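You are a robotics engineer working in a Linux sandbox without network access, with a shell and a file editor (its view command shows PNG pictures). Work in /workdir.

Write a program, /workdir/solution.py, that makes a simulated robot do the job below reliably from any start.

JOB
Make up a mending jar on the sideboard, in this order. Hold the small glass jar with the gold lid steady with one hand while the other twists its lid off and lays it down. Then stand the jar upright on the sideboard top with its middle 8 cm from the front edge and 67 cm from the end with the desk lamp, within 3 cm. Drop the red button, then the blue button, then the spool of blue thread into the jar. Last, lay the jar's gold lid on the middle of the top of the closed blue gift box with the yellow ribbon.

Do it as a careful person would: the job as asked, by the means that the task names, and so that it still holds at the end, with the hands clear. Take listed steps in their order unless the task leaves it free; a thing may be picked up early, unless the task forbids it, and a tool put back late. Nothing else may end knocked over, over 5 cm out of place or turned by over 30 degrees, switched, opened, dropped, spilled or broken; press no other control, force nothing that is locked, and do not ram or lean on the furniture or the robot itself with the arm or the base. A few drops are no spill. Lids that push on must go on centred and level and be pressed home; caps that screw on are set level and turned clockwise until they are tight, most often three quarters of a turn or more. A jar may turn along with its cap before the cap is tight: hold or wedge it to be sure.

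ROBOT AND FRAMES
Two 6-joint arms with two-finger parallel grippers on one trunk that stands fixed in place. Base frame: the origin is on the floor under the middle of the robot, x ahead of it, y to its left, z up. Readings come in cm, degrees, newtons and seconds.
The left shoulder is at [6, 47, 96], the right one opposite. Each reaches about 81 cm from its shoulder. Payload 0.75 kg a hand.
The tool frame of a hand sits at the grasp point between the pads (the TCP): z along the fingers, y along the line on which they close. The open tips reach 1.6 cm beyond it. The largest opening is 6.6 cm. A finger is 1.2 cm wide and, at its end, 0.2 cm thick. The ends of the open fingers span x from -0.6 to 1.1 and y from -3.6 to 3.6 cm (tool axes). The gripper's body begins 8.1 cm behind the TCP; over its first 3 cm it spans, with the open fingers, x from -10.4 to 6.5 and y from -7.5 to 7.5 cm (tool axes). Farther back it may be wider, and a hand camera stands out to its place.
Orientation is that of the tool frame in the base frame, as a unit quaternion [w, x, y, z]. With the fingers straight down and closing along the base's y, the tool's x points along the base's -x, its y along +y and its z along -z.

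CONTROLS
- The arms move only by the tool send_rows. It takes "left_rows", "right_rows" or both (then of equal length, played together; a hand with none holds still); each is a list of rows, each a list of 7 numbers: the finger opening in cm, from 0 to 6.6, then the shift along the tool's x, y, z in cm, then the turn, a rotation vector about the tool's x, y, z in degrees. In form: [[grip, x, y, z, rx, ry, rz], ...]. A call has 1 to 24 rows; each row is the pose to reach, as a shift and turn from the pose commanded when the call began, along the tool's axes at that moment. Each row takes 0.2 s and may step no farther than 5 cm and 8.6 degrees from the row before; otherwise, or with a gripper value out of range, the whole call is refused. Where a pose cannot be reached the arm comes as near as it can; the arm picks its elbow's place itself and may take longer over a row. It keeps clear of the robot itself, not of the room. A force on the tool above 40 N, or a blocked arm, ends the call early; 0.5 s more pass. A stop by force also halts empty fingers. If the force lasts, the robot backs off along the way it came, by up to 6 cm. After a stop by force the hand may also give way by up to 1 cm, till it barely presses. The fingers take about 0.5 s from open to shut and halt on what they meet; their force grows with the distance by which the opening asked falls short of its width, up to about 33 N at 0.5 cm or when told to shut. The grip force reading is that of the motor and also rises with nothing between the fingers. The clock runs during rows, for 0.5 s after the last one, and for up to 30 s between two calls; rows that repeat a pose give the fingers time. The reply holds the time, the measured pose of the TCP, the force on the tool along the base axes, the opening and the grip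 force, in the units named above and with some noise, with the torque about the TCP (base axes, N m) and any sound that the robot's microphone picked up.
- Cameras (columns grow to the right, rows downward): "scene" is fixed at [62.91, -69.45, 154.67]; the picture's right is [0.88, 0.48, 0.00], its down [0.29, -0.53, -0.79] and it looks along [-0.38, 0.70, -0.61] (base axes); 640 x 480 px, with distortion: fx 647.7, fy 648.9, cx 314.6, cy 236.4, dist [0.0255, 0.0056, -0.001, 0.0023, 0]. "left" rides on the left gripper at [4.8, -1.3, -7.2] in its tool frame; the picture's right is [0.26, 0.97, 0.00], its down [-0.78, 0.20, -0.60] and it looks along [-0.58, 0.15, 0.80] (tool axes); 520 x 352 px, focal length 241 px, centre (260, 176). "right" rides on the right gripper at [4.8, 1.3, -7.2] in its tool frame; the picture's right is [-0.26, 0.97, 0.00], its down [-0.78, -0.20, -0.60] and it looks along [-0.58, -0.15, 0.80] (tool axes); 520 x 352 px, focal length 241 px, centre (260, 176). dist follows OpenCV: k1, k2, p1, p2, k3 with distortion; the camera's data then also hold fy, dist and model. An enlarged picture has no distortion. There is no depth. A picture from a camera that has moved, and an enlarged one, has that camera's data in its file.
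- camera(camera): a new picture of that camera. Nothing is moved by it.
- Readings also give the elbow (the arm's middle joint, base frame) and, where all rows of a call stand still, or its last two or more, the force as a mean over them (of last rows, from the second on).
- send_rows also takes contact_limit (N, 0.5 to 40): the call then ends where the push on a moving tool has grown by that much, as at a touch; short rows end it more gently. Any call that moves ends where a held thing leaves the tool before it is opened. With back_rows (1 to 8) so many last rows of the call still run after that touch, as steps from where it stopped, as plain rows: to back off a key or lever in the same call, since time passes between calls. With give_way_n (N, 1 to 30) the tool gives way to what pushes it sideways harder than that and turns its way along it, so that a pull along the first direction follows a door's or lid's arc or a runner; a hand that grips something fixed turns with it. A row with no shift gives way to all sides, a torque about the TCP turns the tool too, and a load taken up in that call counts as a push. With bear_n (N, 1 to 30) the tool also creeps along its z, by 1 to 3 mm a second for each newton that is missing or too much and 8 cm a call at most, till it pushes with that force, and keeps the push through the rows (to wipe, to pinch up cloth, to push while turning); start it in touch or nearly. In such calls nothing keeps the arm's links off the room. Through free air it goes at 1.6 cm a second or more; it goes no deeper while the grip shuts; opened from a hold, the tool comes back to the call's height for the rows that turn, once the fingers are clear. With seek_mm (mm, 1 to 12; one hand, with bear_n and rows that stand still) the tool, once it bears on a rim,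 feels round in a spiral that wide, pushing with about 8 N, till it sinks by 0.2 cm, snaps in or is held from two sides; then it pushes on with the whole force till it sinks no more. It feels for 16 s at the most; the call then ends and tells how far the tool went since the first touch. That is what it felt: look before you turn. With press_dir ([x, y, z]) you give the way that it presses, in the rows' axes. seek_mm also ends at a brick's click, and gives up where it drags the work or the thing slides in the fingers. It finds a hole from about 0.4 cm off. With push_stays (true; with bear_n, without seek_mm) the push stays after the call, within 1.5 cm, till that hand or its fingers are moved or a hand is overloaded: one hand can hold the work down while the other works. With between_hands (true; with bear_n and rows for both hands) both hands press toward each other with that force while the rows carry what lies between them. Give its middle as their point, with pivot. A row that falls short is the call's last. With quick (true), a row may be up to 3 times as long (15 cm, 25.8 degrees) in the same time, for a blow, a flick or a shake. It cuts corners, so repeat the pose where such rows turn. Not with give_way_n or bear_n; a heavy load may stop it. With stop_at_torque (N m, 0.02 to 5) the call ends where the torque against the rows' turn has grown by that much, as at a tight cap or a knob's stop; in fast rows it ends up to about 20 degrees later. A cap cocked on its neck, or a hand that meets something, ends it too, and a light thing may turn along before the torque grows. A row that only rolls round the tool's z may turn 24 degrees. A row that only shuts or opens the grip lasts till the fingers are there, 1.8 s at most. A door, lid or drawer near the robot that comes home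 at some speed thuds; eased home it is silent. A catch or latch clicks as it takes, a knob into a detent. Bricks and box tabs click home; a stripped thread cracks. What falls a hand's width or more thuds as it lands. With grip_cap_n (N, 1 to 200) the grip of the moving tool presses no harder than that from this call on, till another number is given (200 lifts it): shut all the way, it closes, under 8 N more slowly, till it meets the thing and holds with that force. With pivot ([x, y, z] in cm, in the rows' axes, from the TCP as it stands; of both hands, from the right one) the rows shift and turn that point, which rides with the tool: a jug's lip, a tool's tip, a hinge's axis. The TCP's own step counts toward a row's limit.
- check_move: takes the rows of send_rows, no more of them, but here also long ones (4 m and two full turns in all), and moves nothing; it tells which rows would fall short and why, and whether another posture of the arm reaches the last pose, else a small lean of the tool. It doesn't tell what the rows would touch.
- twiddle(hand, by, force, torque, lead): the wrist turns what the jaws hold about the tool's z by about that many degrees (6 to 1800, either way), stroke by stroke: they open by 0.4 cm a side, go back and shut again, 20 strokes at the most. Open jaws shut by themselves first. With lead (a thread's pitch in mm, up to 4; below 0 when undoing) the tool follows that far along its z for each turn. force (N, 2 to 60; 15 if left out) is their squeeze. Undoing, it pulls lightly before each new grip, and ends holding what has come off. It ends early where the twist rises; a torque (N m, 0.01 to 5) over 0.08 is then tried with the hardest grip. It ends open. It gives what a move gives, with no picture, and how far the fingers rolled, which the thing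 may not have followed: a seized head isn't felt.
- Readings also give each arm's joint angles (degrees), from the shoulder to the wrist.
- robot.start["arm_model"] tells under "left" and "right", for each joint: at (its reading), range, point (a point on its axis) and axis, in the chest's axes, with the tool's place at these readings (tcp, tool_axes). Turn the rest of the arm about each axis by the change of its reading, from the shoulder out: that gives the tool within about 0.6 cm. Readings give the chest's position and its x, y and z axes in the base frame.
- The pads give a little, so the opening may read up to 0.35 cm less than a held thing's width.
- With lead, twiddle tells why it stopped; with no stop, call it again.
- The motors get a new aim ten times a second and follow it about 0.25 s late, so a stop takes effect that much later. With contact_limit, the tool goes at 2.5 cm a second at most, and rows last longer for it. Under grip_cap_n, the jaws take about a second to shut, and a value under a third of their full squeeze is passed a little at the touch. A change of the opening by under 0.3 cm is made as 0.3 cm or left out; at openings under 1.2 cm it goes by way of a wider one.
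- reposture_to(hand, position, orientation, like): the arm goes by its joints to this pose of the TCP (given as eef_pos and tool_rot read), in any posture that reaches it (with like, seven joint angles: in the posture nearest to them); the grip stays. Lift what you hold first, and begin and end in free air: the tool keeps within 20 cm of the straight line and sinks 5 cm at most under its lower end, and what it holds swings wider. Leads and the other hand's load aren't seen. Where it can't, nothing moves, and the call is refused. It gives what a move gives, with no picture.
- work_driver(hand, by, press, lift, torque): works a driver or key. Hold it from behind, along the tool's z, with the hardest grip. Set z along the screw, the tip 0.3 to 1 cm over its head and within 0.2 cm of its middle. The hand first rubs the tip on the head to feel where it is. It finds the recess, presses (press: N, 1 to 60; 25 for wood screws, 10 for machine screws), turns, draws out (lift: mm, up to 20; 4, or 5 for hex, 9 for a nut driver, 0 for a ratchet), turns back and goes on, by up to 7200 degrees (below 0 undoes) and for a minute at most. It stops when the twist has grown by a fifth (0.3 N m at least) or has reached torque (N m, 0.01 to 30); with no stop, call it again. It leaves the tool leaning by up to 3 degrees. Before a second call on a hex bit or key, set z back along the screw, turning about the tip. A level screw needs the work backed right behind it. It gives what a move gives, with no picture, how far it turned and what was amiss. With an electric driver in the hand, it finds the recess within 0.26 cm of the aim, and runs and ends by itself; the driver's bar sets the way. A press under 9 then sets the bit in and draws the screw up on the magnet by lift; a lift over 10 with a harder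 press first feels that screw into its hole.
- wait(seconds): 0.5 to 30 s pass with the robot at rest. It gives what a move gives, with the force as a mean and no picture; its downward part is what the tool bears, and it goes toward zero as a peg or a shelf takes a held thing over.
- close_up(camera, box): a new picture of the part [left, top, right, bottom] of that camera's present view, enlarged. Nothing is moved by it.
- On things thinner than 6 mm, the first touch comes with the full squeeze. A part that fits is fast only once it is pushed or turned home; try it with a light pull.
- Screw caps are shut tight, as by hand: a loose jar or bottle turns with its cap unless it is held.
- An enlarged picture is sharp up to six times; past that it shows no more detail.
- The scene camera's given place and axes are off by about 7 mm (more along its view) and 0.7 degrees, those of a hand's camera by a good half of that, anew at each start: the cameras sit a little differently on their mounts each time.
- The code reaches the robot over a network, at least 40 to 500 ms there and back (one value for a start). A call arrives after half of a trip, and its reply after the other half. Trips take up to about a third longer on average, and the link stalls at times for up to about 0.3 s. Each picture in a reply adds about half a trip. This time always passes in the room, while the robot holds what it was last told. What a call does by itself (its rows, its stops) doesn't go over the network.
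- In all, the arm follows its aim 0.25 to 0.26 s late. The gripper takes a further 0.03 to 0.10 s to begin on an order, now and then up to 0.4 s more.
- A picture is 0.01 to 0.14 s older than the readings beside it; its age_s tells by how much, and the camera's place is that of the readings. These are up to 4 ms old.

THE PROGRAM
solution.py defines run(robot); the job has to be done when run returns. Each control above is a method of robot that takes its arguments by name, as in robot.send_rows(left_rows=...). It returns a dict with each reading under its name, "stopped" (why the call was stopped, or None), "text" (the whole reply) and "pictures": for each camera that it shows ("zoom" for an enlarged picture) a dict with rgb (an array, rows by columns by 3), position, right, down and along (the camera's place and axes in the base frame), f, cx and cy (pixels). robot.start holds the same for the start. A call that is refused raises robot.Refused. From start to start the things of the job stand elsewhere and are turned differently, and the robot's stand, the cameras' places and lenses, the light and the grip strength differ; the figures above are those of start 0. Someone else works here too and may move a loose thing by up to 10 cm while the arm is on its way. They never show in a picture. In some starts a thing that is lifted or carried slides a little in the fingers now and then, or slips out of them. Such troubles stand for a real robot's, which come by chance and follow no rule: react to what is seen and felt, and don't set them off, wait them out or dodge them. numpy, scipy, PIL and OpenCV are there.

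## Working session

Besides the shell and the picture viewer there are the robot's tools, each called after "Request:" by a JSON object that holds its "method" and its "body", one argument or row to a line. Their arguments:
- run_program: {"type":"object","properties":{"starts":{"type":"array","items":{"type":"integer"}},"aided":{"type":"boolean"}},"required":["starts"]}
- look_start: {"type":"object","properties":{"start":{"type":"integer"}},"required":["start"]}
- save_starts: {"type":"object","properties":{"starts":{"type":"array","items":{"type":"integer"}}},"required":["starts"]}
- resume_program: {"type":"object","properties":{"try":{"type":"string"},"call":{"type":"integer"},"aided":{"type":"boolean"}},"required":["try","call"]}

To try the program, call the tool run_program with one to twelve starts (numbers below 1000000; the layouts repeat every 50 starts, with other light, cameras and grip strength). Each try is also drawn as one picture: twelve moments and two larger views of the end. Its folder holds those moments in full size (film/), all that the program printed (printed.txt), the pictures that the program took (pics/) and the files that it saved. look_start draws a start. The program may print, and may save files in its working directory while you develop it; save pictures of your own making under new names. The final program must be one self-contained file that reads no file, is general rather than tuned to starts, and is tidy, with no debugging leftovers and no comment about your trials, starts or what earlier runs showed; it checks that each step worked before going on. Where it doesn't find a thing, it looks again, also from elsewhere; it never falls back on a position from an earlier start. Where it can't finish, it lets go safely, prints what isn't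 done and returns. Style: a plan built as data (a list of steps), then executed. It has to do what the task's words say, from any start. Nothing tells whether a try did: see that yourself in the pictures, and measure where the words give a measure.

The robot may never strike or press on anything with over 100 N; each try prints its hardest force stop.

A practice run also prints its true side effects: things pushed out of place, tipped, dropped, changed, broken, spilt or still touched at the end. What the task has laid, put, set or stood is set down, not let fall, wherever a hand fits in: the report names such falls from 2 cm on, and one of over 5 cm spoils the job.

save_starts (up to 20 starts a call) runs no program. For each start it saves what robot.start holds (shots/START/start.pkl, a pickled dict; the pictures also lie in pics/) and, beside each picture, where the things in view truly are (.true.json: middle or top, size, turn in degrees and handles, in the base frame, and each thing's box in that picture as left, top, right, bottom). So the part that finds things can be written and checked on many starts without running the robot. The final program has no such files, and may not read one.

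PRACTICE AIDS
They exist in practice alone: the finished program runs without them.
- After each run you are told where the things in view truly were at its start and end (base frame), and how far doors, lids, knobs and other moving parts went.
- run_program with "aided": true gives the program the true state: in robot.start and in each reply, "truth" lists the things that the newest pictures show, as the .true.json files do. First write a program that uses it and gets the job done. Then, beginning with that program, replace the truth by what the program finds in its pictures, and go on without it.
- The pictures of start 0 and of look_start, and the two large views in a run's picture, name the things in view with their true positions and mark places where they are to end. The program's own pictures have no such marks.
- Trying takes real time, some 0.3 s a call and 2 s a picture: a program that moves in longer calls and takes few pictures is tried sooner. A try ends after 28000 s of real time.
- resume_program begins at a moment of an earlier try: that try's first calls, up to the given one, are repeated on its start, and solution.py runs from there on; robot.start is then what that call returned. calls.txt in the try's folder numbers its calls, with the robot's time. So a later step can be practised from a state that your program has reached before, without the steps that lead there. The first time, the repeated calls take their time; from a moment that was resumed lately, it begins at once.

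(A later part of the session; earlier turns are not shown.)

```bash
cd /workdir && cat src/p3*.py src/p4*.py
```

```text
# ---------------------------------------------------------------- pictures

def camera_pose(picture):
    return pose_of(picture["position"],
                   np.column_stack([picture["right"], picture["down"], picture["along"]]))


def sample(image, pixels):
    """An image's values between its pixels; 0 outside."""
    flat = np.clip(pixels.reshape(-1, 2) - 0.5, -9, 9999).astype(np.float32)
    rows = np.pad(flat, ((0, 512 - len(flat) % 512), (0, 0))).reshape(-1, 512, 2)
    values = cv2.remap(image, rows, None, cv2.INTER_LINEAR).reshape(-1, *image.shape[2:])
    return values[:len(flat)].reshape(pixels.shape[:-1] + image.shape[2:])


class FixedCamera:
    def __init__(self):
        self.mount = np.zeros(6)
        self.errors = [(self.mount, (0.5, 0.5, 0.9, 0.5, 0.5, 0.5))]


class View:
    """A picture without distortion, and where it was taken from. `owner` carries the camera."""

    def __init__(self, picture, owner):
        self.owner, self.stated = owner, camera_pose(picture)
        self.rgb, self.focal = picture["rgb"], picture["f"]
        self.centre = np.array([picture["cx"], picture["cy"]])
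        if "dist" in picture:
            x, y = self.centre - 0.5
            lens, plain = (np.array([[self.focal, 0, x], [0, f, y], [0, 0, 1]])
                           for f in (picture["fy"], self.focal))
            self.rgb = cv2.undistort(self.rgb, lens, np.array(picture["dist"]), None, plain)
        self.on_hand = isinstance(owner, Arm)
        if self.on_hand:
            fine = owner.solve(self.stated @ inverse(owner.tool_to_camera))
            self.joints, self.width = owner.joints if fine is None else fine, owner.width

    @property
    def tool(self):
        return self.owner.forward(self.joints + self.owner.offsets)

    @property
    def pose(self):
        return self.tool @ self.owner.camera if self.on_hand else self.stated @ nudge(self.owner.mount)

    def project(self, points, camera=None):
        local = carry(inverse(self.pose if camera is None else camera), points)
        return local[..., :2] / np.maximum(local[..., 2:], 0.3) * self.focal + self.centre

    def scale(self, point):
        """Pixels to the centimetre at a point."""
        return self.focal / norm(self.pose[:3, 3] - point)

    @cached_property
    def smooth(self):
        return cv2.GaussianBlur(self.rgb.astype(np.float32) / 255, (0, 0), 0.7)

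    @cached_property
    def colours(self):
        """For each colour of the job, how much each pixel is of it, from 0 to 1."""
        hue, vivid, bright = cv2.split(cv2.cvtColor(self.smooth, cv2.COLOR_RGB2HSV))
        hue = (hue + 60) % 360 - 60

        def band(low, high):
            return ramp(hue, low, 4) * (1 - ramp(hue, high, 4))

        wood = band(0, 33) * ramp(vivid, 0.19, 0.08) * (1 - ramp(vivid, 0.58, 0.08))
        usual = np.median(bright[wood > 0.9]) if np.sum(wood > 0.9) > 500 else 0.35
        found = {
            "wood": wood * ramp(bright, 0.1, 0.06),
            "red": band(-15, 13) * ramp(vivid, 0.53, 0.1) * ramp(bright, 0.2, 0.1),
            "blue": band(200, 227) * ramp(vivid, 0.35, 0.12) * ramp(bright, 0.1, 0.08),
            "stain": band(227, 300) * ramp(vivid, 0.12, 0.1),
            "gold": band(34, 55) * ramp(vivid, 0.46, 0.1) * ramp(bright, 0.22, 0.1),
            "goldish": band(34, 58) * ramp(vivid, 0.33, 0.3) * ramp(bright, 0.12, 0.08),
            "white": (1 - ramp(vivid, 0.27, 0.1)) * ramp(bright, min(1.4 * usual, 0.7), 0.12),
        }
        found["blue or white"] = np.maximum(found["blue"], found["white"])
        found["no wood"] = 1 - found["wood"]
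        found["bare"] = np.maximum(found["wood"], found["stain"])
        found["blue or gold"] = np.maximum(found["blue"], found["gold"])
        found["gold or glare"] = np.maximum(found["gold"], ramp(bright, 0.85, 0.1))
        found["no gold"] = 1 - found["gold"]
        return found

    def clear(self, hiders=()):
        """1 where neither the hand's own fingers nor the convex `hiders` cover the picture."""
        covers = [self.project(corners) for corners in hiders]
        if self.on_hand:
            covers += [self.project(finger(self.width, side, 0.07), self.owner.camera)
                       for side in (-1, 1)]
        mask = self.rgb.any(axis=2).astype(np.float32)
        for pixels in covers:
            cv2.fillConvexPoly(mask, cv2.convexHull(np.clip(pixels, -2e4, 2e4).astype(np.int32)), 0)
        return mask


def find_edges(image, member, pixels, normals, reach):
    """Along each normal, the place within `reach` pixels where `member` ends, and how clearly."""
    steps = np.arange(-reach - 4, reach + 4.1, 0.5)
    rays = pixels[:, None] + normals[:, None] * steps[:, None]
    belongs, values = sample(member, rays), sample(image, rays).reshape(*rays.shape[:2], -1)
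    drop = belongs[:, :-8] - belongs[:, 8:]
    slope = norm(values[:, 5:-3] - values[:, 3:-5])
    rows = np.arange(len(pixels))[:, None]
    best = np.argmax((drop * slope)[:, 4:-4], 1)[:, None] + 4
    window = best + np.arange(-4, 5)
    weights = slope[rows, window] ** 3 + 1e-12
    offsets = np.sum(weights * steps[window + 4], 1) / weights.sum(1)
    return pixels + normals * offsets[:, None], drop[rows, best][:, 0]


def find_mount(views):
    """Find where a hand's camera truly sits, from the open fingers' edges in its pictures.

    Returns a function that gives the edges' misfit in pixels.
    """
    view, arm = views[0], views[0].owner
    light = np.mean([np.log(each.smooth[..., 0] + 0.03) for each in views], axis=0)
    points, normals = [], []
    for side in (-1, 1):
        corners = finger(view.width, side)[:8]
        pixels = view.project(corners, arm.camera)
        for one, other, last, count in ((3, 7, 0.8, 14), (0, 2, 0.9, 8), (0, 4, 0.8, 14)):
            shares = np.linspace(0.1, last, count)[:, None]
            points.append(corners[one] + shares * (corners[other] - corners[one]))
            normal = (pixels[other] - pixels[one])[::-1] * [1, -1]
            normal *= np.sign(normal @ (pixels[one] - pixels.mean(0))) / norm(normal)
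            normals.append(np.tile(normal, (count, 1)))
    points, normals = np.concatenate(points), np.concatenate(normals)
    inside = np.ones_like(light)

    def in_picture(pixels, margin):
        return sample(inside, pixels + margin * normals) * sample(inside, pixels - margin * normals) > 0.99

    blurred = cv2.GaussianBlur(light, (0, 0), 2)
    for step, count, margin in ((0.15, 10, 6), (0.05, 3, 3)):
        shifts = step * (np.indices([2 * count + 1] * 3).reshape(3, -1).T - count)
        pixels = view.project(carry(inverse(arm.camera), points) - shifts[:, None], np.eye(4))
        contrast = sample(blurred, pixels + margin * normals) - sample(blurred, pixels - margin * normals)
        score = np.sum(np.clip(contrast, -0.4, 0.4) * in_picture(pixels, margin), axis=1)
        arm.mount[:3] += shifts[score.argmax()]

    def misfit():
        return np.sum((view.project(points, arm.camera) - found) * normals, axis=1)[good]

    for reach in (5, 3):
        pixels = view.project(points, arm.camera)
        found, drop = find_edges(light, -light, pixels, normals, reach)
        good = (drop > 0.2) & in_picture(pixels, reach + 5)
        adjust(arm.errors[1:], misfit, 1.0)
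    return misfit


# ---------------------------------------------------------------- finding things

@dataclass
class Shape:
    """What a thing looks like, in a frame at the middle of its foot."""
    colour: str
    parts: list  # the corners of its convex parts
    marks: list  # (colour, points that show it)
    radius: float
    height: float
    low: float = 0.0  # where the part that shows begins

    @property
    def middle(self):
        return UP * (self.low + self.height) / 2


def button_shape(colour):
    return Shape(colour, [disc(BUTTON_R, 0, BUTTON_H, 0.1)], [(colour, ring(1.0, BUTTON_H, 10))],
                 BUTTON_R, BUTTON_H)


def lid_shape(low, high):
    marks = [("gold", ring(2.3, high - 0.2, 16)), ("gold or glare", ring(1.0, high - 0.5, 6))]
    return Shape("goldish", [disc(LID_R, low, high, 0.1)], marks, LID_R, high, low)


SHAPES = {
    "red button": button_shape("red"),
    "blue button": button_shape("blue"),
    "spool": Shape("blue or white", [disc(SPOOL_R, 0, 0.4), disc(SPOOL_R, SPOOL_H - 0.4, SPOOL_H)],
                   [("white", ring(0.9, SPOOL_H, 10)), ("blue", ring(0.5, 1.0, 6))], SPOOL_R, SPOOL_H),
    "lid": lid_shape(0, LID_H),
    "closed jar": lid_shape(COLLAR_Z, CLOSED_JAR_H),
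    "jar": Shape("goldish", [disc(COLLAR_R, COLLAR_Z, COLLAR_Z + 0.3, 0.1)],
                 [("gold", ring(2.37, COLLAR_Z + 0.2, 24)), ("no gold", ring(1.0, COLLAR_Z, 6))],
                 COLLAR_R, COLLAR_Z + 0.3, COLLAR_Z),
    "gift box": Shape("blue",
                      [block((-6.55, -6.55, 0), (6.55, 6.55, 7.2), 0.1),
                       block((-GIFT_HALF, -GIFT_HALF, 7.1), (GIFT_HALF, GIFT_HALF, GIFT_H), 0.2)],
                      [("blue or gold", np.r_[ring(6.3, GIFT_H, 16), ring(6.0, 0.7, 16)]),
                       ("blue", ring(5.5, GIFT_H, 8)[1::2]), ("gold", ring(0.3, BOW_H - 1, 4))],
                      GIFT_HALF * 1.42, GIFT_H),
    "cash box": Shape("no wood", [block((-8.3, -12.35, 0), (8.3, 12.35, 8.25), 0.85)], [], 15.0, 8.25),
}


def likeness(view, shape, places, axes, hiders):
    """How much the picture looks as if the thing stood at each of these places, up to 1."""
    camera, clear = view.pose, view.clear(hiders)
    colour, points = shape.marks[0]
    near = cv2.dilate(view.colours[colour] * clear, np.ones((9, 9)))
    hints = sample(near, view.project(places[:, None] + points[::4] @ axes.T, camera)).mean(1)
    likely = np.flatnonzero(hints > 0.4)
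    inside = np.ones(len(likely))
    for colour, points in shape.marks:
        pixels = view.project(places[likely, None] + points @ axes.T, camera)
        seen = np.maximum(sample(clear, pixels).mean(1), 0.7)
        inside = np.minimum(inside, sample(view.colours[colour] * clear, pixels).mean(1) / seen)
    middle = places[likely] + axes @ shape.middle
    sight = middle - camera[:3, 3]
    sight /= norm(sight)[:, None]
    across = np.cross(sight, axes @ [1e-3, 0, 1])
    tall = shape.radius * np.abs(sight @ axes[:, 2]) + (shape.height - shape.low) / 2 * norm(across) + 0.55
    wide = shape.radius + 0.45
    across /= norm(across)[:, None]
    halo = ring(1, 0, 16)
    around = (middle[:, None] + wide * halo[:, :1] * across[:, None]
              + (tall[:, None] * np.cross(sight, across))[:, None] * halo[:, 1:2])
    spill = view.colours[{"blue": "blue or white", "goldish": "gold"}.get(shape.colour, shape.colour)] * clear
    score = np.zeros(len(places))
    score[likely] = inside - sample(spill, view.project(around, camera)).mean(1)
    return np.maximum(score, 0)


def search(views, shape, middle, reach, hiders=(), axes=np.eye(3)):
    """The place within `reach` of `middle`, at its height, that looks most like the thing.

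    Also returns the sum of its likeness in the views.
    """
    steps = np.arange(-reach, reach, max(0.3, shape.radius / 12))
    places = grid(middle[0] + steps, middle[1] + steps, middle[2]).reshape(-1, 3)
    score = sum(likeness(view, shape, places, axes, hiders) for view in views)
    best = places[score.argmax()]
    peak = (score >= 0.92 * score.max()) & (norm(places - best) < shape.radius)
    return places[peak].mean(0), score.max()


@dataclass
class Outline:
    """Points on a thing's outline: in its own frame, as found in a view, and the normals there."""
    view: View
    points: np.ndarray
    pixels: np.ndarray
    normals: np.ndarray
    share: float  # of the whole outline

    def misfit(self, pose, camera=None):
        pixels = self.view.project(carry(pose, self.points), camera)
        return np.sum((pixels - self.pixels) * self.normals, axis=1)

    def support(self, pose):
        """The share of the whole outline that bears a pose out."""
        return self.share * np.sum(np.abs(self.misfit(pose)) < 1.5) / max(len(self.points), 1)


def silhouette(view, parts, pose):
    """Evenly spread points on the joint outline of convex parts, their pixels and outward normals."""
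    camera = view.pose
    corners = [np.clip(view.project(carry(pose, part), camera), -2e4, 2e4) for part in parts]
    orders = [cv2.convexHull(pixels.astype(np.float32), returnPoints=False)[:, 0] for pixels in corners]
    hulls = [pixels[order].astype(np.float32) for pixels, order in zip(corners, orders)]
    found = []
    for part, order, hull in zip(parts, orders, hulls):
        edges = np.roll(hull, -1, axis=0) - hull
        ends = np.r_[0, np.cumsum(norm(edges))]
        count = int(np.clip(ends[-1] / 3, 12, 60))
        at = (np.arange(count) + 0.5) * ends[-1] / count
        points = np.column_stack([np.interp(at, ends, part[np.r_[order, order[0]], k]) for k in range(3)])
        edge = edges[np.searchsorted(ends, at) - 1]
        pixels = view.project(carry(pose, points), camera)
        free = [all(other is hull or cv2.pointPolygonTest(other, pixel, False) < 0 for other in hulls)
                for pixel in pixels]
        found.append(np.c_[points, pixels, edge[:, ::-1] * [1, -1] / (norm(edge)[:, None] + 1e-9)][free])
    return np.split(np.concatenate(found), [3, 5], axis=1)


def trace(view, shape, pose, reach, hiders=()):
    """The thing's outline in a view, looked for within `reach` cm of where `pose` puts it."""
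    points, pixels, normals = silhouette(view, shape.parts, pose)
    reach = round(float(np.clip(reach * view.scale(pose[:3, 3]), 2, 40)))
    found, drop = find_edges(view.smooth, view.colours[shape.colour], pixels, normals, reach)
    clear = view.clear(hiders)
    good = (drop > 0.5) & (sample(clear, found + 3 * normals) * sample(clear, found) > 0.99)
    return Outline(view, points[good], found[good], normals[good], good.mean())


def fit(views, shape, pose, leeway, reach=0.6, hiders=(), frame=None):
    """The pose that fits the thing's outline best, and the share of the outline that bears it out.

    `leeway` is how far `pose` may be off along and about each axis of the base, or of `frame`.
    """
    change = np.zeros(6)
    cameras = [view.pose for view in views]

    def misfits():
        now = moved(pose, change, frame)
        return [outline.misfit(now, camera) for outline, camera in zip(outlines, cameras)]

    for narrowing in (1, 0.5, 0.25, 0.1):
        outlines = [trace(view, shape, moved(pose, change, frame), reach * narrowing, hiders)
                    for view in views]
        adjust([(change, leeway)], lambda: np.concatenate(misfits()), 0.8 + 4 * narrowing)
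    pose = moved(pose, change, frame)
    return pose, max(outline.support(pose) for outline in outlines)


# ---------------------------------------------------------------- keeping clear

@dataclass
class Solid:
    """A box, or a cylinder about z, between two corners given in a frame."""
    frame: np.ndarray
    low: tuple
    high: tuple
    round: bool = False

    def distance(self, points):
        low, high = np.array(self.low), np.array(self.high)
        local = np.abs(carry(inverse(self.frame), points) - (low + high) / 2)
        half = (high - low) / 2
        if self.round:
            beyond = np.stack([norm(local[..., :2]) - half[0], local[..., 2] - half[2]], axis=-1)
        else:
            beyond = local - half
        return norm(np.maximum(beyond, 0)) + np.minimum(beyond.max(-1), 0)

    def skin(self, spacing):
        """Points spread over its faces."""
        if self.round:
            heights = np.linspace(self.low[2], self.high[2], int(self.high[2] / spacing) + 2)
            return carry(self.frame, np.concatenate([ring(self.high[0], z, 12) for z in heights]))
        axes = [np.linspace(a, b, int((b - a) / spacing) + 2) for a, b in zip(self.low, self.high)]
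        points = np.stack(np.meshgrid(*axes), axis=-1).reshape(-1, 3)
        return carry(self.frame, points[np.any((points == self.low) | (points == self.high), axis=1)])


CYLINDERS = {"red button": (BUTTON_R, BUTTON_H), "blue button": (BUTTON_R, BUTTON_H),
             "spool": (SPOOL_R, SPOOL_H), "lid": (LID_R, LID_H), "jar": (JAR_R, JAR_H),
             "closed jar": (JAR_R, CLOSED_JAR_H)}
BOXES = {
    "gift box": [((-6.55, -6.55, 0), (6.55, 6.55, 7.1)), ((-0.8, -4.7, GIFT_H), (0.8, 4.7, BOW_H)),
                 ((-GIFT_HALF, -GIFT_HALF, 7.1), (GIFT_HALF, GIFT_HALF, GIFT_H))],
    "cash box": [((-8.2, -12.2, 0), (8.2, 12.2, 8.2)), ((-0.8, -5.5, 8.2), (0.8, 5.5, 9.4)),
                 ((-12.0, -0.3, 2.6), (-8.2, 0.3, 4.7)), ((-8.9, -3.2, 5.4), (-8.2, 3.2, 6.8))],
    "till": [((-16.5, -17, 0), (16.5, 17, 15)), ((-2, -17, 15), (16.5, 17, 21))],
    "corner": [((0, -22, 0), (42, 0, 50)), ((42, -140, -80), (60, 0, 100))],  # lamp and wall
}
ROBOT_PLATE = Solid(np.eye(4), (-30, -65, 70), (20, 65, 83.5))


def solids_of(name, pose):
    if name in CYLINDERS:
        radius, height = CYLINDERS[name]
        return [Solid(pose, (-radius, -radius, 0), (radius, radius, height), round=True)]
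    return [Solid(pose, low, high) for low, high in BOXES[name]]


def body_solids(arm, pose):
    """A gripper's rail, wrist and two cameras."""
    return [Solid(pose, (-2.7, -7.5, -10.7), (2.2, 7.5, -8.1)),
            Solid(pose, (-2.5, -2.5, -23), (2.5, 2.5, -10.7)),
            Solid(pose @ arm.tool_to_camera, (-0.8, -0.8, -1.6), (0.8, 0.8, 0)),
            Solid(pose @ pose_of((-8.45, 0, -10.5), about_y(25)), (-2.3, -2.5, -2.6), (2.3, 2.5, 0))]


def finger_slices(opening):
    """The corners of cuts through both fingers, from the tips back."""
    slices = []
    for side in (-1, 1):
        sections = finger(opening, side).reshape(-1, 4, 3)
        slices.append([one + share * (other - one) for one, other in zip(sections, sections[1:])
                       for share in (0, 0.2, 0.45, 0.7)])
    return np.array(slices)


def hand_solids(arm):
    """A hand where it is now."""
    cuts = finger_slices(arm.width)
    pieces = [side[k:k + 3].reshape(-1, 3) for side in cuts for k in range(0, len(side) - 1, 2)]
    return body_solids(arm, arm.pose) + [Solid(arm.pose, each.min(0), each.max(0)) for each in pieces]


def load_solids(arm, pose):
    """What a hand at a pose holds."""
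    return solids_of(arm.holds, pose @ arm.held_at) if arm.holds else []


def hand_points(arm, *openings):
    """Points spread over a hand with its fingers at these openings, in tool axes."""
    cuts = np.concatenate([finger_slices(opening) for opening in openings])
    return np.concatenate([cuts.reshape(-1, 3), cuts[:, :, 1::2].mean(2).reshape(-1, 3)]
                          + [solid.skin(1.8) for solid in body_solids(arm, np.eye(4))])


def clearance(poses, points, solids):
    """For each tool pose, how far the points stay from the solids, and the hand from the top."""
    poses = np.array(poses)
    placed = points @ poses[:, :3, :3].transpose(0, 2, 1) + poses[:, None, :3, 3]
    least = np.minimum(placed[:, points[:, 2] < -3.5, 2].min(1) - TOP_Z, 5.0)
    for solid in solids:
        near = solid.distance(poses[:, :3, 3] - 9 * poses[:, :3, 2]) < 21
        if near.any():
            least[near] = np.minimum(least[near], solid.distance(placed[near]).min(1))
    return least
```

```bash
cd /workdir && cat src/p5*.py src/p6*.py
```

```text
# ---------------------------------------------------------------- the survey

# Where each hand looks in the survey: the spot from the gift box, and its heading, lean and roll.
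SURVEY = {
    "left": [((-8, 30), 45, 25, 0), ((10, -3), -40, 10, 60), ((6, -6), 0, 5, -35),
             ((-6, -10), 40, 25, 0), ((-2, -16), -30, 15, 30), ((-8, -22), 0, 25, 0)],
    "right": [((-6, -22), -40, 20, 0), ((-4, -8), 0, 30, 0), ((-8, -12), 30, 25, 35),
              ((2, -12), -15, 30, -35), ((-8, -20), 0, 5, 0)],
}
SURVEY_HEIGHT = 108.0
MAP_STEP = 0.25
LANDMARKS = {"gift box": TOP_Z, "closed jar": TOP_Z + BOW_H, "red button": TOP_Z, "spool": TOP_Z}


def roughly_calibrate(views, things):
    """Correct the arms and cameras so that the things' middles agree in all views."""
    changes = {name: np.zeros(6) for name in things}
    for reach, tolerance in ((9, 4), (3, 1)):
        sightings = []
        for view in views:
            for name, pose in things.items():
                shape = SHAPES[name]
                place, score = search([view], shape, pose[:3, 3] + changes[name][:3], reach)
                if score > 0.6:
                    sightings.append((view, name, view.project(place + shape.middle)))

        def misfits():
            cameras = {view: view.pose for view in views}
            return np.ravel([view.project(things[name][:3, 3] + changes[name][:3]
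                                          + SHAPES[name].middle, cameras[view]) - pixel
                             for view, name, pixel in sightings]) / 3

        owners = list(dict.fromkeys(view.owner for view in views))
        adjust([owner.errors[0] for owner in owners]
               + [(change, (3, 3, 0, 0, 0, 0)) for change in changes.values()], misfits, tolerance)
    return {name: moved(pose, changes[name]) for name, pose in things.items()}


def finely_calibrate(views, things, finger_misfits):
    """Correct the arms and cameras so that the things' outlines agree in all views."""
    changes = {name: np.zeros(6) for name in things}
    unknowns = [(change, (2, 2, 0.3 * (name == "closed jar"), 0, 0, 10 * (name == "gift box")))
                for name, change in changes.items()]
    for owner in dict.fromkeys(view.owner for view in views):
        unknowns += owner.errors

    def misfits():
        cameras = {view: view.pose for view in views}
        poses = {name: moved(pose, changes[name]) for name, pose in things.items()}
        return np.concatenate([outline.misfit(poses[name], cameras[outline.view]) / 2
                               for name, outline in outlines] + [each() for each in finger_misfits])

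    for reach, tolerance in ((0.9, 1.5), (0.5, 0.7), (0.3, 0.4)):
        outlines = [(name, trace(view, SHAPES[name], moved(pose, changes[name]), reach))
                    for name, pose in things.items() for view in views]
        outlines = [(name, outline) for name, outline in outlines if outline.share > 0.2]
        adjust(unknowns, misfits, tolerance)
    return {name: moved(pose, changes[name]) for name, pose in things.items()}


def top_view(views, frame, xs, ys, image_of, hiders=()):
    """Each view's image spread out on the sideboard top over a grid; NaN where it is not seen."""
    points = carry(frame, grid(xs, ys, 0))
    layers = []
    for view in views:
        pixels = view.project(points)
        clear = cv2.erode(view.clear(hiders), np.ones((5, 5)), borderValue=0)
        layers.append(np.where(sample(clear, pixels) > 0.99, sample(image_of(view), pixels), np.nan))
    return np.array(layers)


def find_border(views, frame, xs, ys, yaws):
    """The line across a frame's x at which the wooden top begins, and how clear it is.

    The line is given as that frame, turned by one of `yaws` and moved onto the line.
    """
    step = xs[1] - xs[0]
    inward = round(1.0 / step)
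    best = 0.0, frame
    for yaw in yaws:
        turned = frame @ pose_of(axes=about_z(yaw))
        light = top_view(views, turned, xs, ys, lambda view: np.log(view.smooth[..., 1] + 0.03))
        wood = top_view(views, turned, xs, ys, lambda view: view.colours["wood"])
        change = np.minimum(np.abs(np.gradient(light, step, axis=1)), 0.6)
        seen = np.isfinite(change) & (np.roll(wood, -inward, axis=1) > 0.5)
        strength = np.where(seen, change, 0).sum((0, 2)) / (seen.sum((0, 2)) + len(ys))
        strength = np.convolve(strength, np.hanning(inward + 2) / np.hanning(inward + 2).sum(), "same")
        if strength.max() > best[0]:
            best = strength.max(), turned @ pose_of((xs[strength.argmax()], 0, 0))
    return best[1], best[0]


def find_corner(views, inside):
    """The frame at the top's front corner by the lamp: x toward the back, y away from the top."""
    front, clear = find_border(views, pose_of(inside), np.arange(-40, -6, 0.2), np.arange(-40, 40, 2.0),
                               np.arange(-10, 10.1, 1.0))
    front, clear = find_border(views, front, np.arange(-2, 3, 0.1), np.arange(-40, 40, 1.0),
                               np.arange(-1, 1.1, 0.25))
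    end, also = find_border(views, front @ pose_of(axes=about_z(-90)), np.arange(-90, -15, 0.1),
                            np.arange(1, 25, 0.5), [0])
    return end @ pose_of(axes=about_z(90)), min(clear, also)


def bare_map(views, corner, hiders):
    """Places on the top, in the corner's frame, and how surely each has been seen to be bare."""
    xs, ys = np.arange(-2, 44, MAP_STEP), np.arange(-140, 0, MAP_STEP)
    layers = top_view(views, corner, xs, ys, lambda view: view.colours["bare"], hiders)
    barest = np.sort(np.nan_to_num(layers), axis=0)[-3:].sum(0)
    return grid(xs, ys, 0), (barest / np.clip(np.isfinite(layers).sum(0), 1, 3)).astype(np.float32)


def find_footprint(places, bare, depth, width, sides):
    """The middle of a covered patch of that size with bare wood before it and at its `sides`."""
    rows, columns, rim = (round(size / MAP_STEP) for size in (depth, width, 1.5))
    pattern = np.zeros((rows + 2 * rim, columns + 2 * rim), np.float32)
    pattern[rim:-rim, rim:-rim] = -2.0 / (rows * columns)
    pattern[:rim, rim:-rim] = 1.0 / (rim * columns)
    for side in sides:
        pattern[rim:-rim, slice(-rim, None) if side > 0 else slice(rim)] = 1.0 / (rim * rows * len(sides))
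    score = cv2.filter2D(bare, -1, pattern, borderType=cv2.BORDER_CONSTANT) / 2
    score[places[..., 0] + depth / 2 > TOP_DEPTH] = 0
    return places[np.unravel_index(score.argmax(), score.shape)], score.max()


# ---------------------------------------------------------------- what the robot knows and can do

class Workplace:
    """The robot, and what it has seen of the sideboard."""

    def __init__(self, robot):
        self.robot = robot
        self.left, self.right = Arm(robot, "left"), Arm(robot, "right")
        self.left.other, self.right.other = self.right, self.left
        self.scene = FixedCamera()
        self.things = {}  # by name, the pose of the middle of its foot
        self.astray = {}  # by name, where a thing was when it got lost
        self.places = self.bare = None  # the map of the top

    @property
    def arms(self):
        return self.left, self.right

    def lose(self, name, place):
        self.things.pop(name, None)
        self.astray[name] = place

    def look(self, owner):
        name = "scene" if owner is self.scene else owner.side
        if owner is not self.scene:
            owner.rest()
        return View(self.robot.camera(camera=name)["pictures"][name], owner)

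    def standing(self, but=None):
        """The solids of all that stands about, but for one thing."""
        if "corner" not in self.things:
            return [ROBOT_PLATE, Solid(np.eye(4), (22, -90, 0), (90, 90, TOP_Z + 22))]
        return [ROBOT_PLATE] + [solid for name, pose in self.things.items() if name != but
                                for solid in solids_of(name, pose)]

    def ways(self, arm, target):
        """Ways to a pose, as lists of joint angles, from the most direct to the highest."""
        start, end = arm.true_joints, arm.posture(target)
        if end is None:
            return

        def across(first, last):
            pose = arm.forward(last)
            straight = arm.line(first, pose, 2.0)
            if straight and np.abs(np.diff([first] + straight + [last], axis=0)).max() < 9:
                if gap(arm.forward(first), pose)[0] < 40:
                    yield straight
            yield arm.arc(first, last)

        yield from across(start, end)
        low = min(arm.pose[2, 3], target[2, 3])
        for back, rise in sorted(product((0, 6, 12), (0, 1.5, 3, 5, 8, 12, 17, 23, 30)), key=sum)[1:]:
            high = [arm.drawn_in(shifted(pose, UP * max(min(low + rise, 118) - pose[2, 3], 0)), 57.5)
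                    for pose in (backed(arm.pose, back), target)]
            up, down = arm.line(start, high[0], 2.0), arm.line(end, high[1], 2.0)
            if up and down:
                yield from (up + way + down[-2::-1] + [end] for way in across(up[-1], down[-1]))

    def room_along(self, arm, poses):
        """How much room the hand and its load have at each of these poses."""
        points = np.concatenate([hand_points(arm, max(arm.width, arm.grip))]
                                + [solid.skin(1.8) for solid in load_solids(arm, np.eye(4))])
        solids = self.standing() + hand_solids(arm.other) + load_solids(arm.other, arm.other.pose)
        lowest = np.min([carry(pose, points)[:, 2] for pose in poses], axis=1)
        return np.minimum(clearance(poses, points, solids), lowest - TOP_Z)

    def lift(self, arm, start):
        """Raise a hand a little from a pose: straight up, unless there is more room on a slant."""
        ways = np.concatenate([[2 * UP], ring(0.7, 2, 12), ring(1.6, 2, 12), ring(3, 2, 12), ring(4.5, 2, 12)])
        ways = np.array([way for way in ways if arm.posture(shifted(start, way), 2) is not None] or [0 * UP])
        shares = np.array([0.25, 0.5, 0.75, 1])
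        rooms = self.room_along(arm, [shifted(start, share * way) for way in ways for share in shares])
        lack = np.maximum(1.5 * shares - rooms.reshape(-1, len(shares)), 0)
        best = np.argmin(np.sum(lack**2, axis=1) + 0.03 * norm(ways))
        D('lift', ways[best], lack[best])
        arm.settle(shifted(start, ways[best]), 0.7, within=0.5)

    def travel(self, arm, target):
        """Take a hand through free air to a pose."""
        options = []
        for way in self.ways(arm, target):
            poses = [arm.pose] + [arm.forward(joints) for joints in way]
            room = self.room_along(arm, poses)
            along = np.r_[0, np.cumsum([np.dot(gap(*pair), (1, 0.2)) for pair in zip(poses, poses[1:])])]
            wanted = np.minimum(room[0] + 0.1 * along, room[-1] + 0.1 * (along[-1] - along))
            spare = np.min(room - np.minimum(wanted, 1.8 if arm.holds else 2.5))
            options.append((spare, way, room.min() - min(room[0], room[-1], 0.8)))
            if spare > -0.3:
                break
        spare, way, worst = max(options, key=lambda option: option[0], default=(0, None, -1))
        D('travel', arm.side, target[:3, 3], len(options), round(spare, 1), round(worst, 1), way and way[-1].round())
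        if worst < -0.3:
            self.lift(arm, arm.pose)
            raise Trouble(f"the {arm.side} hand finds no free way")
        if not arm.follow(way):
            raise Trouble(f"the {arm.side} hand was stopped on its way")

    def park(self, arm):
        heading = 55 * arm.sign
        home = pose_of(arm.shoulder + about_z(heading) @ [18, 0, 18], pointing(heading, 0))
        if gap(arm.pose, home)[0] > 4:
            self.travel(arm, home)

    def view_of(self, arm, spot, swing, lean, roll, height=SURVEY_HEIGHT):
        """Take a hand's camera to where it sees a spot clear of the fingers, and look."""
        axes = pointing(arm.heading_to(spot) + swing, lean, roll)
        camera = pose_of(axes=axes) @ arm.camera
        sight = camera[:3, :3] @ [0, -0.33, 1]
        position = spot + sight * (height + camera[2, 3] - spot[2]) / sight[2] - camera[:3, 3]
        self.travel(arm, arm.drawn_in(pose_of(position, axes)))
        return self.look(arm)

    def hiders(self, name):
        """The corners of things that could be taken for this one, or are held before it."""
        alike = ("gift box", "spool") if name == "blue button" else ()
        poses = {other: self.things[other] for other in alike if other in self.things}
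        poses.update({arm.holds: arm.pose @ arm.held_at for arm in self.arms if arm.holds not in (None, name)})
        return [carry(pose, np.concatenate(SHAPES[other].parts)) for other, pose in poses.items()]

    def map_known_things(self):
        """Count the top as bare under what is known, so that the map shows only unknown things."""
        places = carry(self.things["corner"], self.places + 0.2 * UP)
        for name in set(self.things) - {"corner"}:
            self.bare[solids_of(name, self.things[name])[0].distance(places) < 1] = 1

    def look_round(self):
        """Pictures of the sideboard from many sides, and about where the gift box stands."""
        views = [View(self.robot.start["pictures"][name], owner)
                 for name, owner in (("left", self.left), ("right", self.right), ("scene", self.scene))]
        for arm in self.arms:
            out = (arm.pose[:3, 3] - arm.shoulder) * [1, 1, 0]
            arm.move(shifted(arm.pose, out * (16 / norm(out) - 1) + UP), 3)
            self.park(arm)
        views.append(self.look(self.scene))
        ahead = np.array([45.0, 0.0, TOP_Z])
        place, score = search(views[2:], SHAPES["gift box"], ahead, 45)
        middle = place if score > 0.5 else ahead
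        for arm in self.arms:
            for spot, *posture in SURVEY[arm.side]:
                views.append(self.view_of(arm, middle + (*spot, 0), *posture))
            self.park(arm)
        return views, middle

    def find_things(self, views, middle):
        """Find the things of the job, and from them how far the arms and cameras are off."""
        finger_misfits = [find_mount([view for view in views if view.owner is arm]) for arm in self.arms]
        landmarks = {}
        for name, height in LANDMARKS.items():
            for some in ([view for view in views if not view.on_hand], views):
                place, score = search(some, SHAPES[name], np.r_[middle[:2], height], 45)
                if score > 0.6:
                    landmarks[name] = pose_of(place)
                    break
        if "gift box" not in landmarks:
            raise Trouble("the gift box is nowhere to be seen")
        self.things, self.astray = roughly_calibrate(views, landmarks), {}
        for name in (*LANDMARKS, "blue button"):
            level = np.r_[middle[:2], LANDMARKS.get(name, TOP_Z)]
            place, score = search(views, SHAPES[name], level, 45, self.hiders(name))
            D(name, place, round(score, 1))
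            if score > 1.2:
                self.things[name] = pose_of(place)
            elif name != "gift box":
                self.lose(name, middle)
        self.things = finely_calibrate(views, self.things, finger_misfits)
        D('calib', self.left.offsets, self.left.mount, self.right.offsets, self.right.mount)

    def map_top(self, views):
        """Find the top's corner, which parts of the top are bare, and the big things on it."""
        corner, clear = find_corner(views, self.things["gift box"][:3, 3])
        if clear < 0.1:
            raise Trouble("the sideboard's edges are not to be seen")
        hiders = [carry(pose, block(solid.low, solid.high))
                  for name, pose in self.things.items() for solid in solids_of(name, pose)]
        self.things["corner"] = corner
        self.places, self.bare = bare_map(views, corner, hiders)
        self.map_known_things()
        for name, size, sides in (("cash box", (16.2, 24.2), (-1, 1)), ("till", (33, 34), (1,))):
            place, score = find_footprint(self.places, self.bare, *size, sides)
            D(name, score)
            if score > 0.45:
                self.things[name] = corner @ pose_of(place)
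                self.map_known_things()
        if "cash box" in self.things:
            self.things["cash box"], _ = fit(views, SHAPES["cash box"], self.things["cash box"],
                                             (1, 1, 0, 0, 0, 2), 1.5)
        D({name: (pose[:3, 3], turn_of(pose)[2].round(1)) for name, pose in self.things.items()}, clear)
```

```bash
cd /workdir && cat src/p7*.py
```

```text
# ---------------------------------------------------------------- keeping track of things

BUTTONS = ("red button", "blue button")
LOOSE = (*BUTTONS, "spool", "lid", "jar")
SURE, UNSURE = 0.5, 0.25  # shares of an outline that have to be found


def upright(pose):
    return pose[2, 2] > 0.95


def rests(name):
    """The poses in which a thing can come to rest, over the origin."""
    radius, height = CYLINDERS.get(name, (0, 0))
    poses = [np.eye(4)]
    if height > 1:
        lying = pose_of((-SHAPES[name].middle[2], 0, radius), about_y(90))
        poses += [pose_of(axes=about_z(yaw)) @ lying for yaw in range(0, 360, 15)]
    return poses


class Watch(Workplace):
    """Knowing where things are, and finding them again."""

    def holder(self, name):
        return next((arm for arm in self.arms if arm.holds == name), None)

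    @property
    def free_arms(self):
        return [arm for arm in self.arms if not arm.holds]

    def where(self, name):
        """The pose of a thing, held or not; one that got lost is looked for first."""
        arm = self.holder(name)
        if arm:
            return arm.pose @ arm.held_at
        if name in self.astray:
            self.hunt(name)
        return self.things[name]

    def refit(self, views, name, pose):
        """A thing's pose fitted to its outline from a pose close by, and how well it fits."""
        rise = 0.4 if self.holder(name) else 0.2 * (pose[2, 3] > TOP_Z + BOW_H - 1)
        swing = 10 * (name == "gift box" or not upright(pose))
        return fit(views, SHAPES[name], pose, (0.6, 0.6, rise, 0, 0, swing), 0.7, self.hiders(name))

    def spot(self, view, name):
        """A thing's pose in a picture, at its known place or wherever it has been moved nearby."""
        known = self.where(name)
        pose, support = self.refit([view], name, known)
        if support < SURE and not self.holder(name):
            place, score = search([view], SHAPES[name], known[:3, 3], 13, self.hiders(name), known[:3, :3])
            if score > 0.55:
                found = self.refit([view], name, pose_of(place, known[:3, :3]))
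                pose, support = found if found[1] > support + 0.1 else (pose, support)
        return pose, support

    def observe(self, view, name):
        """The pose of a thing that has to show in this picture."""
        pose, support = self.spot(view, name)
        D('spot', name, pose[:3, 3], pose[:3, 3] - self.where(name)[:3, 3], round(support, 2), TRUTH(name))
        if support < UNSURE:
            if not self.holder(name):
                self.lose(name, pose[:3, 3])
            raise Trouble(f"the {name} is not where it was")
        if not self.holder(name):
            self.things[name] = pose
        return pose

    def notice_moves(self, *views):
        """Take in which things these pictures, or the scene camera, show at new places; returns them."""
        views, moves = (*views, self.look(self.scene)), []
        for name in [name for name in self.things if name in SHAPES and name != "cash box"]:
            pose, support = max((self.spot(view, name) for view in views), key=lambda each: each[1])
            if support > SURE and gap(pose, self.things[name])[0] > 1.3:
                D('MOVED', name, pose[:3, 3], self.things[name][:3, 3], TRUTH(name))
                self.things[name] = pose
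                moves.append(name)
        return moves

    def check_grasp(self, view):
        """See how the held thing sits in the fingers; it may have slid or tipped."""
        arm = view.owner
        tips = 8.0 * (SHAPES[arm.holds].height > 1)
        pose, support = None, -1
        for slid in ((0, 0, 0), (0.6, 0, 0), (-0.6, 0, 0), (0, 0, 0.7), (0, 0, -0.5)):
            if support < SURE:
                found = fit([view], SHAPES[arm.holds], view.tool @ shifted(arm.held_at, slid),
                            (0.5, 0.1, 0.4, 0, tips, 0), 0.7, frame=view.tool)
                pose, support = found if found[1] > support + 0.05 else (pose, support)
        D('grasp', arm.holds, (inverse(view.tool) @ pose)[:3, 3] - arm.held_at[:3, 3], gap(pose, view.tool @ arm.held_at)[1].round(1), round(support, 2), pose[:3, 3], TRUTH(arm.holds))
        if support > UNSURE:
            arm.held_at = inverse(view.tool) @ pose

    def glances(self, place):
        """Pictures of a place from one side after another, by the free hands."""
        for arm in sorted(self.free_arms, key=lambda arm: norm(place - arm.shoulder)):
            arm.grip = OPEN
            if not arm.other.holds:
                self.park(arm.other)
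            for swing, lean, roll in ((0, 0, 0), (35, 20, 0), (-40, 10, 60)):
                with suppress(Trouble):
                    yield self.view_of(arm, place, arm.sign * swing, lean, arm.sign * roll, TOP_Z + 26)

    def hunt(self, name):
        """Find a thing that has fallen or been moved, whichever way up it is."""
        last = np.r_[self.astray[name][:2], TOP_Z]
        for arm in self.free_arms:
            self.park(arm)
        overview = self.look(self.scene)
        for aside in (0, -22, 22):
            place, views = last + (0, aside, 0), [overview]
            glances = self.glances(place)
            while more := list(islice(glances, 3)):
                views += more
                pose = self.recognise(views, name, place)
                if pose is not None:
                    self.things[name] = pose
                    del self.astray[name]
                    return
        raise Trouble(f"the {name} is nowhere to be seen")

    def recognise(self, views, name, middle):
        """The pose of a thing at rest near a place, on the top or on another thing; None if none shows."""
        shape, hiders, solids = SHAPES[name], self.hiders(name), self.standing()
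        guesses = []
        for level, rest in product(TOP_Z + np.array([0, CASH_H, GIFT_H, BOW_H]), rests(name)):
            axes, foot = rest[:3, :3], rest[:3, 3]
            place, score = search(views, shape, np.r_[middle[:2], level] + foot, 24, hiders, axes)
            under = np.r_[(place - foot)[:2], level]
            if level == TOP_Z or abs(min(solid.distance(under) for solid in solids)) < 1:
                guesses.append((score, pose_of(place, axes)))
        rated = []
        for score, guess in sorted(guesses, key=lambda each: -each[0])[:6]:
            pose, _ = self.refit(views, name, guess)
            outlines = [trace(view, shape, pose, 0.1, hiders) for view in views]
            rated.append((sum(outline.support(pose) for outline in outlines), pose))
            D('  guess', name, round(score, 2), pose[:3, 3], pose[:3, 2], round(rated[-1][0], 2))
        support, pose = max(rated, key=lambda each: each[0])
        D('recognise', name, pose[:3, 3], pose[:3, 2], round(support, 2), TRUTH(name))
        return pose if support > 0.9 else None


# ---------------------------------------------------------------- handling things

@dataclass
class Grip:
    """How a thing is taken: between which heights over its foot, and how the hand may stand."""
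    low: float
    high: float
    width: float
    openings: tuple
    leans: tuple = tuple(range(-56, 57, 4))

    def poses(self, thing, lean, step):
        """Tool poses all round a thing, `step` degrees apart, with the pads' middle on its axis."""
        axes = pointing(0, lean)
        pad = PAD @ axes.T
        lowest = pad[:, 2].min()
        x, y, _ = pad[pad[:, 2] < lowest + self.high - self.low].mean(0)
        tool = pose_of((-x, -y, self.low - lowest), axes)
        return [spun(thing, heading) @ tool for heading in range(0, 360, step)]


PAD = np.array([(TIP_X + side * (TIP_HALF + 0.28 * depth), 0, TIP_Z - depth)
                for depth in np.linspace(0, 2.2, 23) for side in np.linspace(-1, 1, 9)])
BUTTON_GRIP = Grip(0.0, BUTTON_H, 2 * BUTTON_R, (4.4, 3.6))
GRIPS = {"red button": BUTTON_GRIP, "blue button": BUTTON_GRIP,
         "spool": Grip(2.9, SPOOL_H, 2 * SPOOL_R, (4.4, 3.6)),
         "lid": Grip(0.3, LID_H, 2 * LID_R, (OPEN, 6.0)),
         "jar": Grip(2.8, 4.2, 2 * JAR_R, (OPEN,)),
         "closed jar": Grip(2.8, 4.2, 2 * JAR_R, (OPEN,))}
STEADYING_GRIP = Grip(1.6, 4.2, 2 * JAR_R, (OPEN,), leans=(-85,))
ENOUGH_ROOM, TIGHT, LEAST_ROOM = 1.6, 0.4, 0.1
AWKWARD = 1.4  # a cost above which an easier way is looked for
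FAR_LOOK, NEAR_LOOK = 7.0, 2.5


@dataclass
class Stance:
    """A pose of a hand at a thing, and the direction in which the hand comes and goes."""
    arm: Arm
    pose: np.ndarray
    openings: tuple  # of the fingers, open and on the thing
    room: float
    cost: float
    way_out: np.ndarray = None

    @property
    def merit(self):
        return min(self.room, ENOUGH_ROOM) - self.cost

    def out(self, distance):
        return shifted(self.pose, distance * self.way_out)


def stances_at(arm, options, openings, solids, near=None, least_room=LEAST_ROOM):
    """Those of the (pose, cost) options that the hand reaches and has room at."""
    tips = finger_slices(openings[0])[:, 0].reshape(-1, 3)
    options = [(pose, cost + arm.strain(pose, near)) for pose, cost in options]
    options = [(pose, cost) for pose, cost in options
               if cost < np.inf and carry(pose, tips)[:, 2].min() > TOP_Z - 0.3]
    rooms = clearance([pose for pose, _ in options], hand_points(arm, *openings), solids) if options else []
    return [Stance(arm, pose, openings, room, cost)
            for (pose, cost), room in zip(options, rooms) if room > least_room]


def best_stance(stances, solids):
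    """The best of these stances, given its best way out; None if none has a free one."""
    best = None
    for stance in sorted(stances, key=lambda each: -each.merit)[:150]:
        if best and best.merit >= stance.merit:
            break
        points, back = hand_points(stance.arm, stance.openings[0]), -stance.pose[:3, 2]
        ways = [(0, back), (0.05, UP), (0.02, back + UP), (0.15, back * [2.5, 2.5, 1])]
        sideways = back[2] < 0.3  # such a hand has another one over it when it lets go
        for cost, way in ways[:1] if sideways and stance.arm.holds else ways:
            option = replace(stance, way_out=way / norm(way), cost=stance.cost + cost)
            poses = [option.out(distance) for distance in (0.7, 1.5, 2.5, 4, 5.5, FAR_LOOK)]
            option.room = min(stance.room, clearance(poses, points, solids).min())
            if (option.room > LEAST_ROOM and (best is None or option.merit > best.merit)
                    and stance.arm.strain(poses[-1]) < np.inf):
                best = option
    return best


def levelled(arm, goal):
    """The tool pose that has the held thing upright at a goal, turned as it is now."""
    axes = (arm.pose @ arm.held_at)[:3, :3]
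    return pose_of(goal[:3, 3], turn(np.degrees(np.cross(axes[:, 2], UP))) @ axes) @ inverse(arm.held_at)


class Hands(Watch):
    """Picking things up and putting them down. Goals are (pose of the thing, cost) pairs."""

    def obstacles(self, name):
        """What a hand at a thing has to keep clear of; idle hands are got out of the way."""
        solids = self.standing(but=name)
        for arm in self.arms:
            if arm.holds not in (None, name):
                solids += hand_solids(arm) + load_solids(arm, arm.pose)
        return solids

    def plan_grasp(self, name, goals, arms, start=None, grip=None):
        """The best stance from which to take a thing and bring it to one of the goals, or None."""
        start, grip = self.where(name) if start is None else start, grip or GRIPS[name]
        there, giver = self.obstacles(name), self.holder(name)
        here = there + (hand_solids(giver) if giver else [])
        stances = []
        for arm, lean in product(arms, grip.leans):
            options = [(pose, cost) for goal, cost in goals for pose in grip.poses(goal, lean, 20)]
            ends = stances_at(arm, options, grip.openings[-1:], there)
            if ends:
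                end = max(ends, key=lambda each: each.merit)
                onward = ENOUGH_ROOM - end.merit + 0.004 * abs(lean)
                for narrower, opening in enumerate(grip.openings):
                    options = [(pose, onward + 0.2 * narrower) for pose in grip.poses(start, lean, 5)]
                    stances += stances_at(arm, options, (opening, grip.width), here, arm.posture(end.pose))
        return best_stance(stances, here)

    def plan_release(self, arm, goals, opening):
        """The best stance that has the held thing at one of the goals, or None."""
        solids, tool = self.obstacles(arm.holds), inverse(arm.held_at)
        options = [(spun(goal, heading) @ tool, cost) for goal, cost in goals for heading in range(0, 360, 10)]
        return best_stance(stances_at(arm, options, (opening,), solids, arm.true_joints), solids)

    def free_spots(self, name, keep_off, spacing=1.0):
        """Goals on the bare top with room for a thing, away from a point, the best first."""
        places = self.places[::4, ::4].reshape(-1, 3)
        room = cv2.distanceTransform((self.bare > 0.5).astype(np.uint8), cv2.DIST_L2, 5) * MAP_STEP
        room = np.minimum(room[::4, ::4].ravel(), np.minimum(places[:, 0], TOP_DEPTH - places[:, 0]) - 1.5)
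        places = carry(self.things["corner"], places)
        for solid in self.standing(but=name):
            room = np.minimum(room, solid.distance(places + 0.2 * UP))
        room = np.minimum(room, norm((places - keep_off)[:, :2]) - JAR_R - 2) - CYLINDERS[name][0]
        costs = 0.3 * np.maximum(3 - room, 0) + 0.02 * norm(places - self.where(name)[:3, 3])
        free, spots = room > 0.8, []
        for k in np.argsort(costs):
            if free[k]:
                spots.append((pose_of(places[k]), costs[k]))
                free &= norm(places - places[k]) > spacing
        return spots

    def plan_touch(self, name, off_middle=0):
        """The best stance with the shut fingertips on top of a button, or None."""
        solids, top = self.obstacles(name), self.where(name)[:3, 3] + BUTTON_H * UP + off_middle
        tips, chance = finger_slices(0)[:, 0].reshape(-1, 3), np.random.default_rng(0)

        def onto_button(pose):
            corners = carry(pose, tips)
            off = corners[corners[:, 2].argmin()] - top
            return shifted(pose, off * [1, 1, 0] * 0.3 / max(norm(off[:2]), 0.3) - off)

        poses = [pose_of(top, pointing(*posture))
                 for posture in product(range(0, 360, 12), range(5, 60, 10), range(0, 360, 20))]
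        for spread in (1, 0.6, 0.3, 0.3, 0):
            options = [(onto_button(pose), 0) for pose in poses]
            stances = [stance for arm in self.free_arms
                       for stance in stances_at(arm, options, (0,), solids, least_room=-3)]
            poses = [moved(stance.pose, spread * change * np.array([0.4, 0.4, 0, 7, 7, 7]))
                     for stance in sorted(stances, key=lambda each: -each.merit)[:20]
                     for change in [0, *chance.normal(size=(24, 6))]]
        return best_stance(stances, solids)

    def can_drag(self, stance, name, shift):
        """Whether a button, and the hand on it, have room all along a shift."""
        solids, steps = self.obstacles(name), np.linspace(0.2, 1, 9)[:, None] * shift
        poses = [shifted(stance.pose, step) for step in steps]
        way = self.where(name)[:3, 3] + steps + BUTTON_H * UP
        return (all(stance.arm.strain(pose) < np.inf for pose in poses)
                and all(solid.distance(way).min() > BUTTON_R + 0.2 for solid in solids)
                and clearance(poses, hand_points(stance.arm, 0), solids).min() > min(stance.room, 1) - 0.2)

    def drag(self, stance, name, shift):
        """Slide a button over the top under the shut fingertips."""
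        arm, seen = stance.arm, self.close_in(stance, name)
        arm.touch_down(stance.pose)
        pressed = shifted(arm.pose, -0.6 * UP)
        arm.follow(arm.line(arm.solve(pressed), shifted(pressed, shift), 0.5) or [])
        D('dragged', arm.pose[:3, 3] - pressed[:3, 3], shift, stance.room, stance.pose[2, :3])
        self.things[name] = shifted(seen, (arm.pose - pressed)[:3, 3] * [1, 1, 0])
        self.let_go(arm, 0, stance.way_out)
        self.observe(self.look(arm), name)

    def close_in(self, stance, name):
        """Bring the hand close to a thing, moving the stance to where its camera sees the thing."""
        arm, planned = stance.arm, self.where(name)
        if not arm.other.holds:
            self.park(arm.other)
        arm.grip = stance.openings[0]
        self.travel(arm, stance.out(FAR_LOOK))
        seen = planned
        for distance in (FAR_LOOK, NEAR_LOOK):
            arm.settle(stance.out(distance), within=0.12 * distance)
            view = self.look(arm)
            try:
                before, seen = seen, self.observe(view, name)
                if gap(seen, planned)[0] > 1.5:
                    raise Trouble(f"the {name} has been moved")
                if distance == FAR_LOOK and (moves := self.notice_moves(view)):
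                    raise Trouble(f"the {moves[0]} has been moved")
            except Trouble:
                arm.move(stance.out(FAR_LOOK))
                raise
            stance.pose = seen @ inverse(before) @ stance.pose
        return seen

    def pick(self, stance, name):
        """Take a thing from where it stands, or from the other hand; returns the hand that has it."""
        D('pick', name, stance and (stance.arm.side, stance.pose[:3, 3], np.degrees(np.arccos(-stance.pose[2, 2])).round(), stance.openings[0], round(stance.room, 1), round(stance.cost, 2), stance.way_out))
        arm, giver, seen = stance.arm, self.holder(name), self.close_in(stance, name)
        if name in BUTTONS:
            arm.touch_down(stance.pose)
        else:
            arm.settle(stance.pose, 0.7)
        held_at = inverse(arm.pose) @ seen
        held_at[1, 3] = 0
        width = arm.set_grip(0)
        D('width', width, arm.pose[:3, 3] - stance.pose[:3, 3])
        if not -0.6 < width - stance.openings[-1] < 0.3:
            self.let_go(arm, stance.openings[0], stance.way_out)
            raise Trouble(f"the fingers have missed the {name}")
        self.things.pop(name, None)
        arm.holds, arm.held_at, arm.held_width = name, held_at, width
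        if giver:
            self.let_go(giver, OPEN, -giver.pose[:3, 2])
            self.park(giver)
        else:
            self.lift(arm, stance.pose)
        self.check_grasp(self.look(arm))
        return arm

    def let_go(self, arm, opening, way_out):
        arm.holds = None
        arm.set_grip(opening)
        start = arm.pose
        arm.move(shifted(start, NEAR_LOOK * way_out), 0.8)
        arm.move(arm.drawn_in(shifted(start, FAR_LOOK * way_out), 58))

    def hover(self, arm, goals, opening, height):
        """Bring the held thing over the best of the goals; returns the stance and that goal's pose."""
        stance = self.plan_release(arm, goals, opening)
        D('release', arm.holds, stance and (stance.pose[:3, 3], round(stance.room, 1), round(stance.cost, 2), stance.way_out))
        if stance is None:
            raise Trouble(f"the {arm.side} hand cannot bring the {arm.holds} where it has to go")
        if not arm.other.holds:
            self.park(arm.other)
        self.travel(arm, shifted(stance.pose, height * UP))
        arm.settle(shifted(stance.pose, height * UP), within=0.4)
        return stance, stance.pose @ arm.held_at

    def set_down(self, arm, goals):
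        """Set the held thing down at the best of the goals."""
        name = arm.holds
        opening = min(GRIPS[name].width + 1.2, OPEN)
        stance, goal = self.hover(arm, goals, opening, 2.0)
        view = self.look(arm)
        self.check_grasp(view)
        if moves := self.notice_moves(view):
            raise Trouble(f"the {moves[0]} has been moved")
        arm.touch_down(levelled(arm, goal))
        self.things[name] = pose_of(np.r_[self.where(name)[:2, 3], goal[2, 3]])
        self.let_go(arm, opening, stance.way_out)
        self.observe(self.look(arm), name)
```

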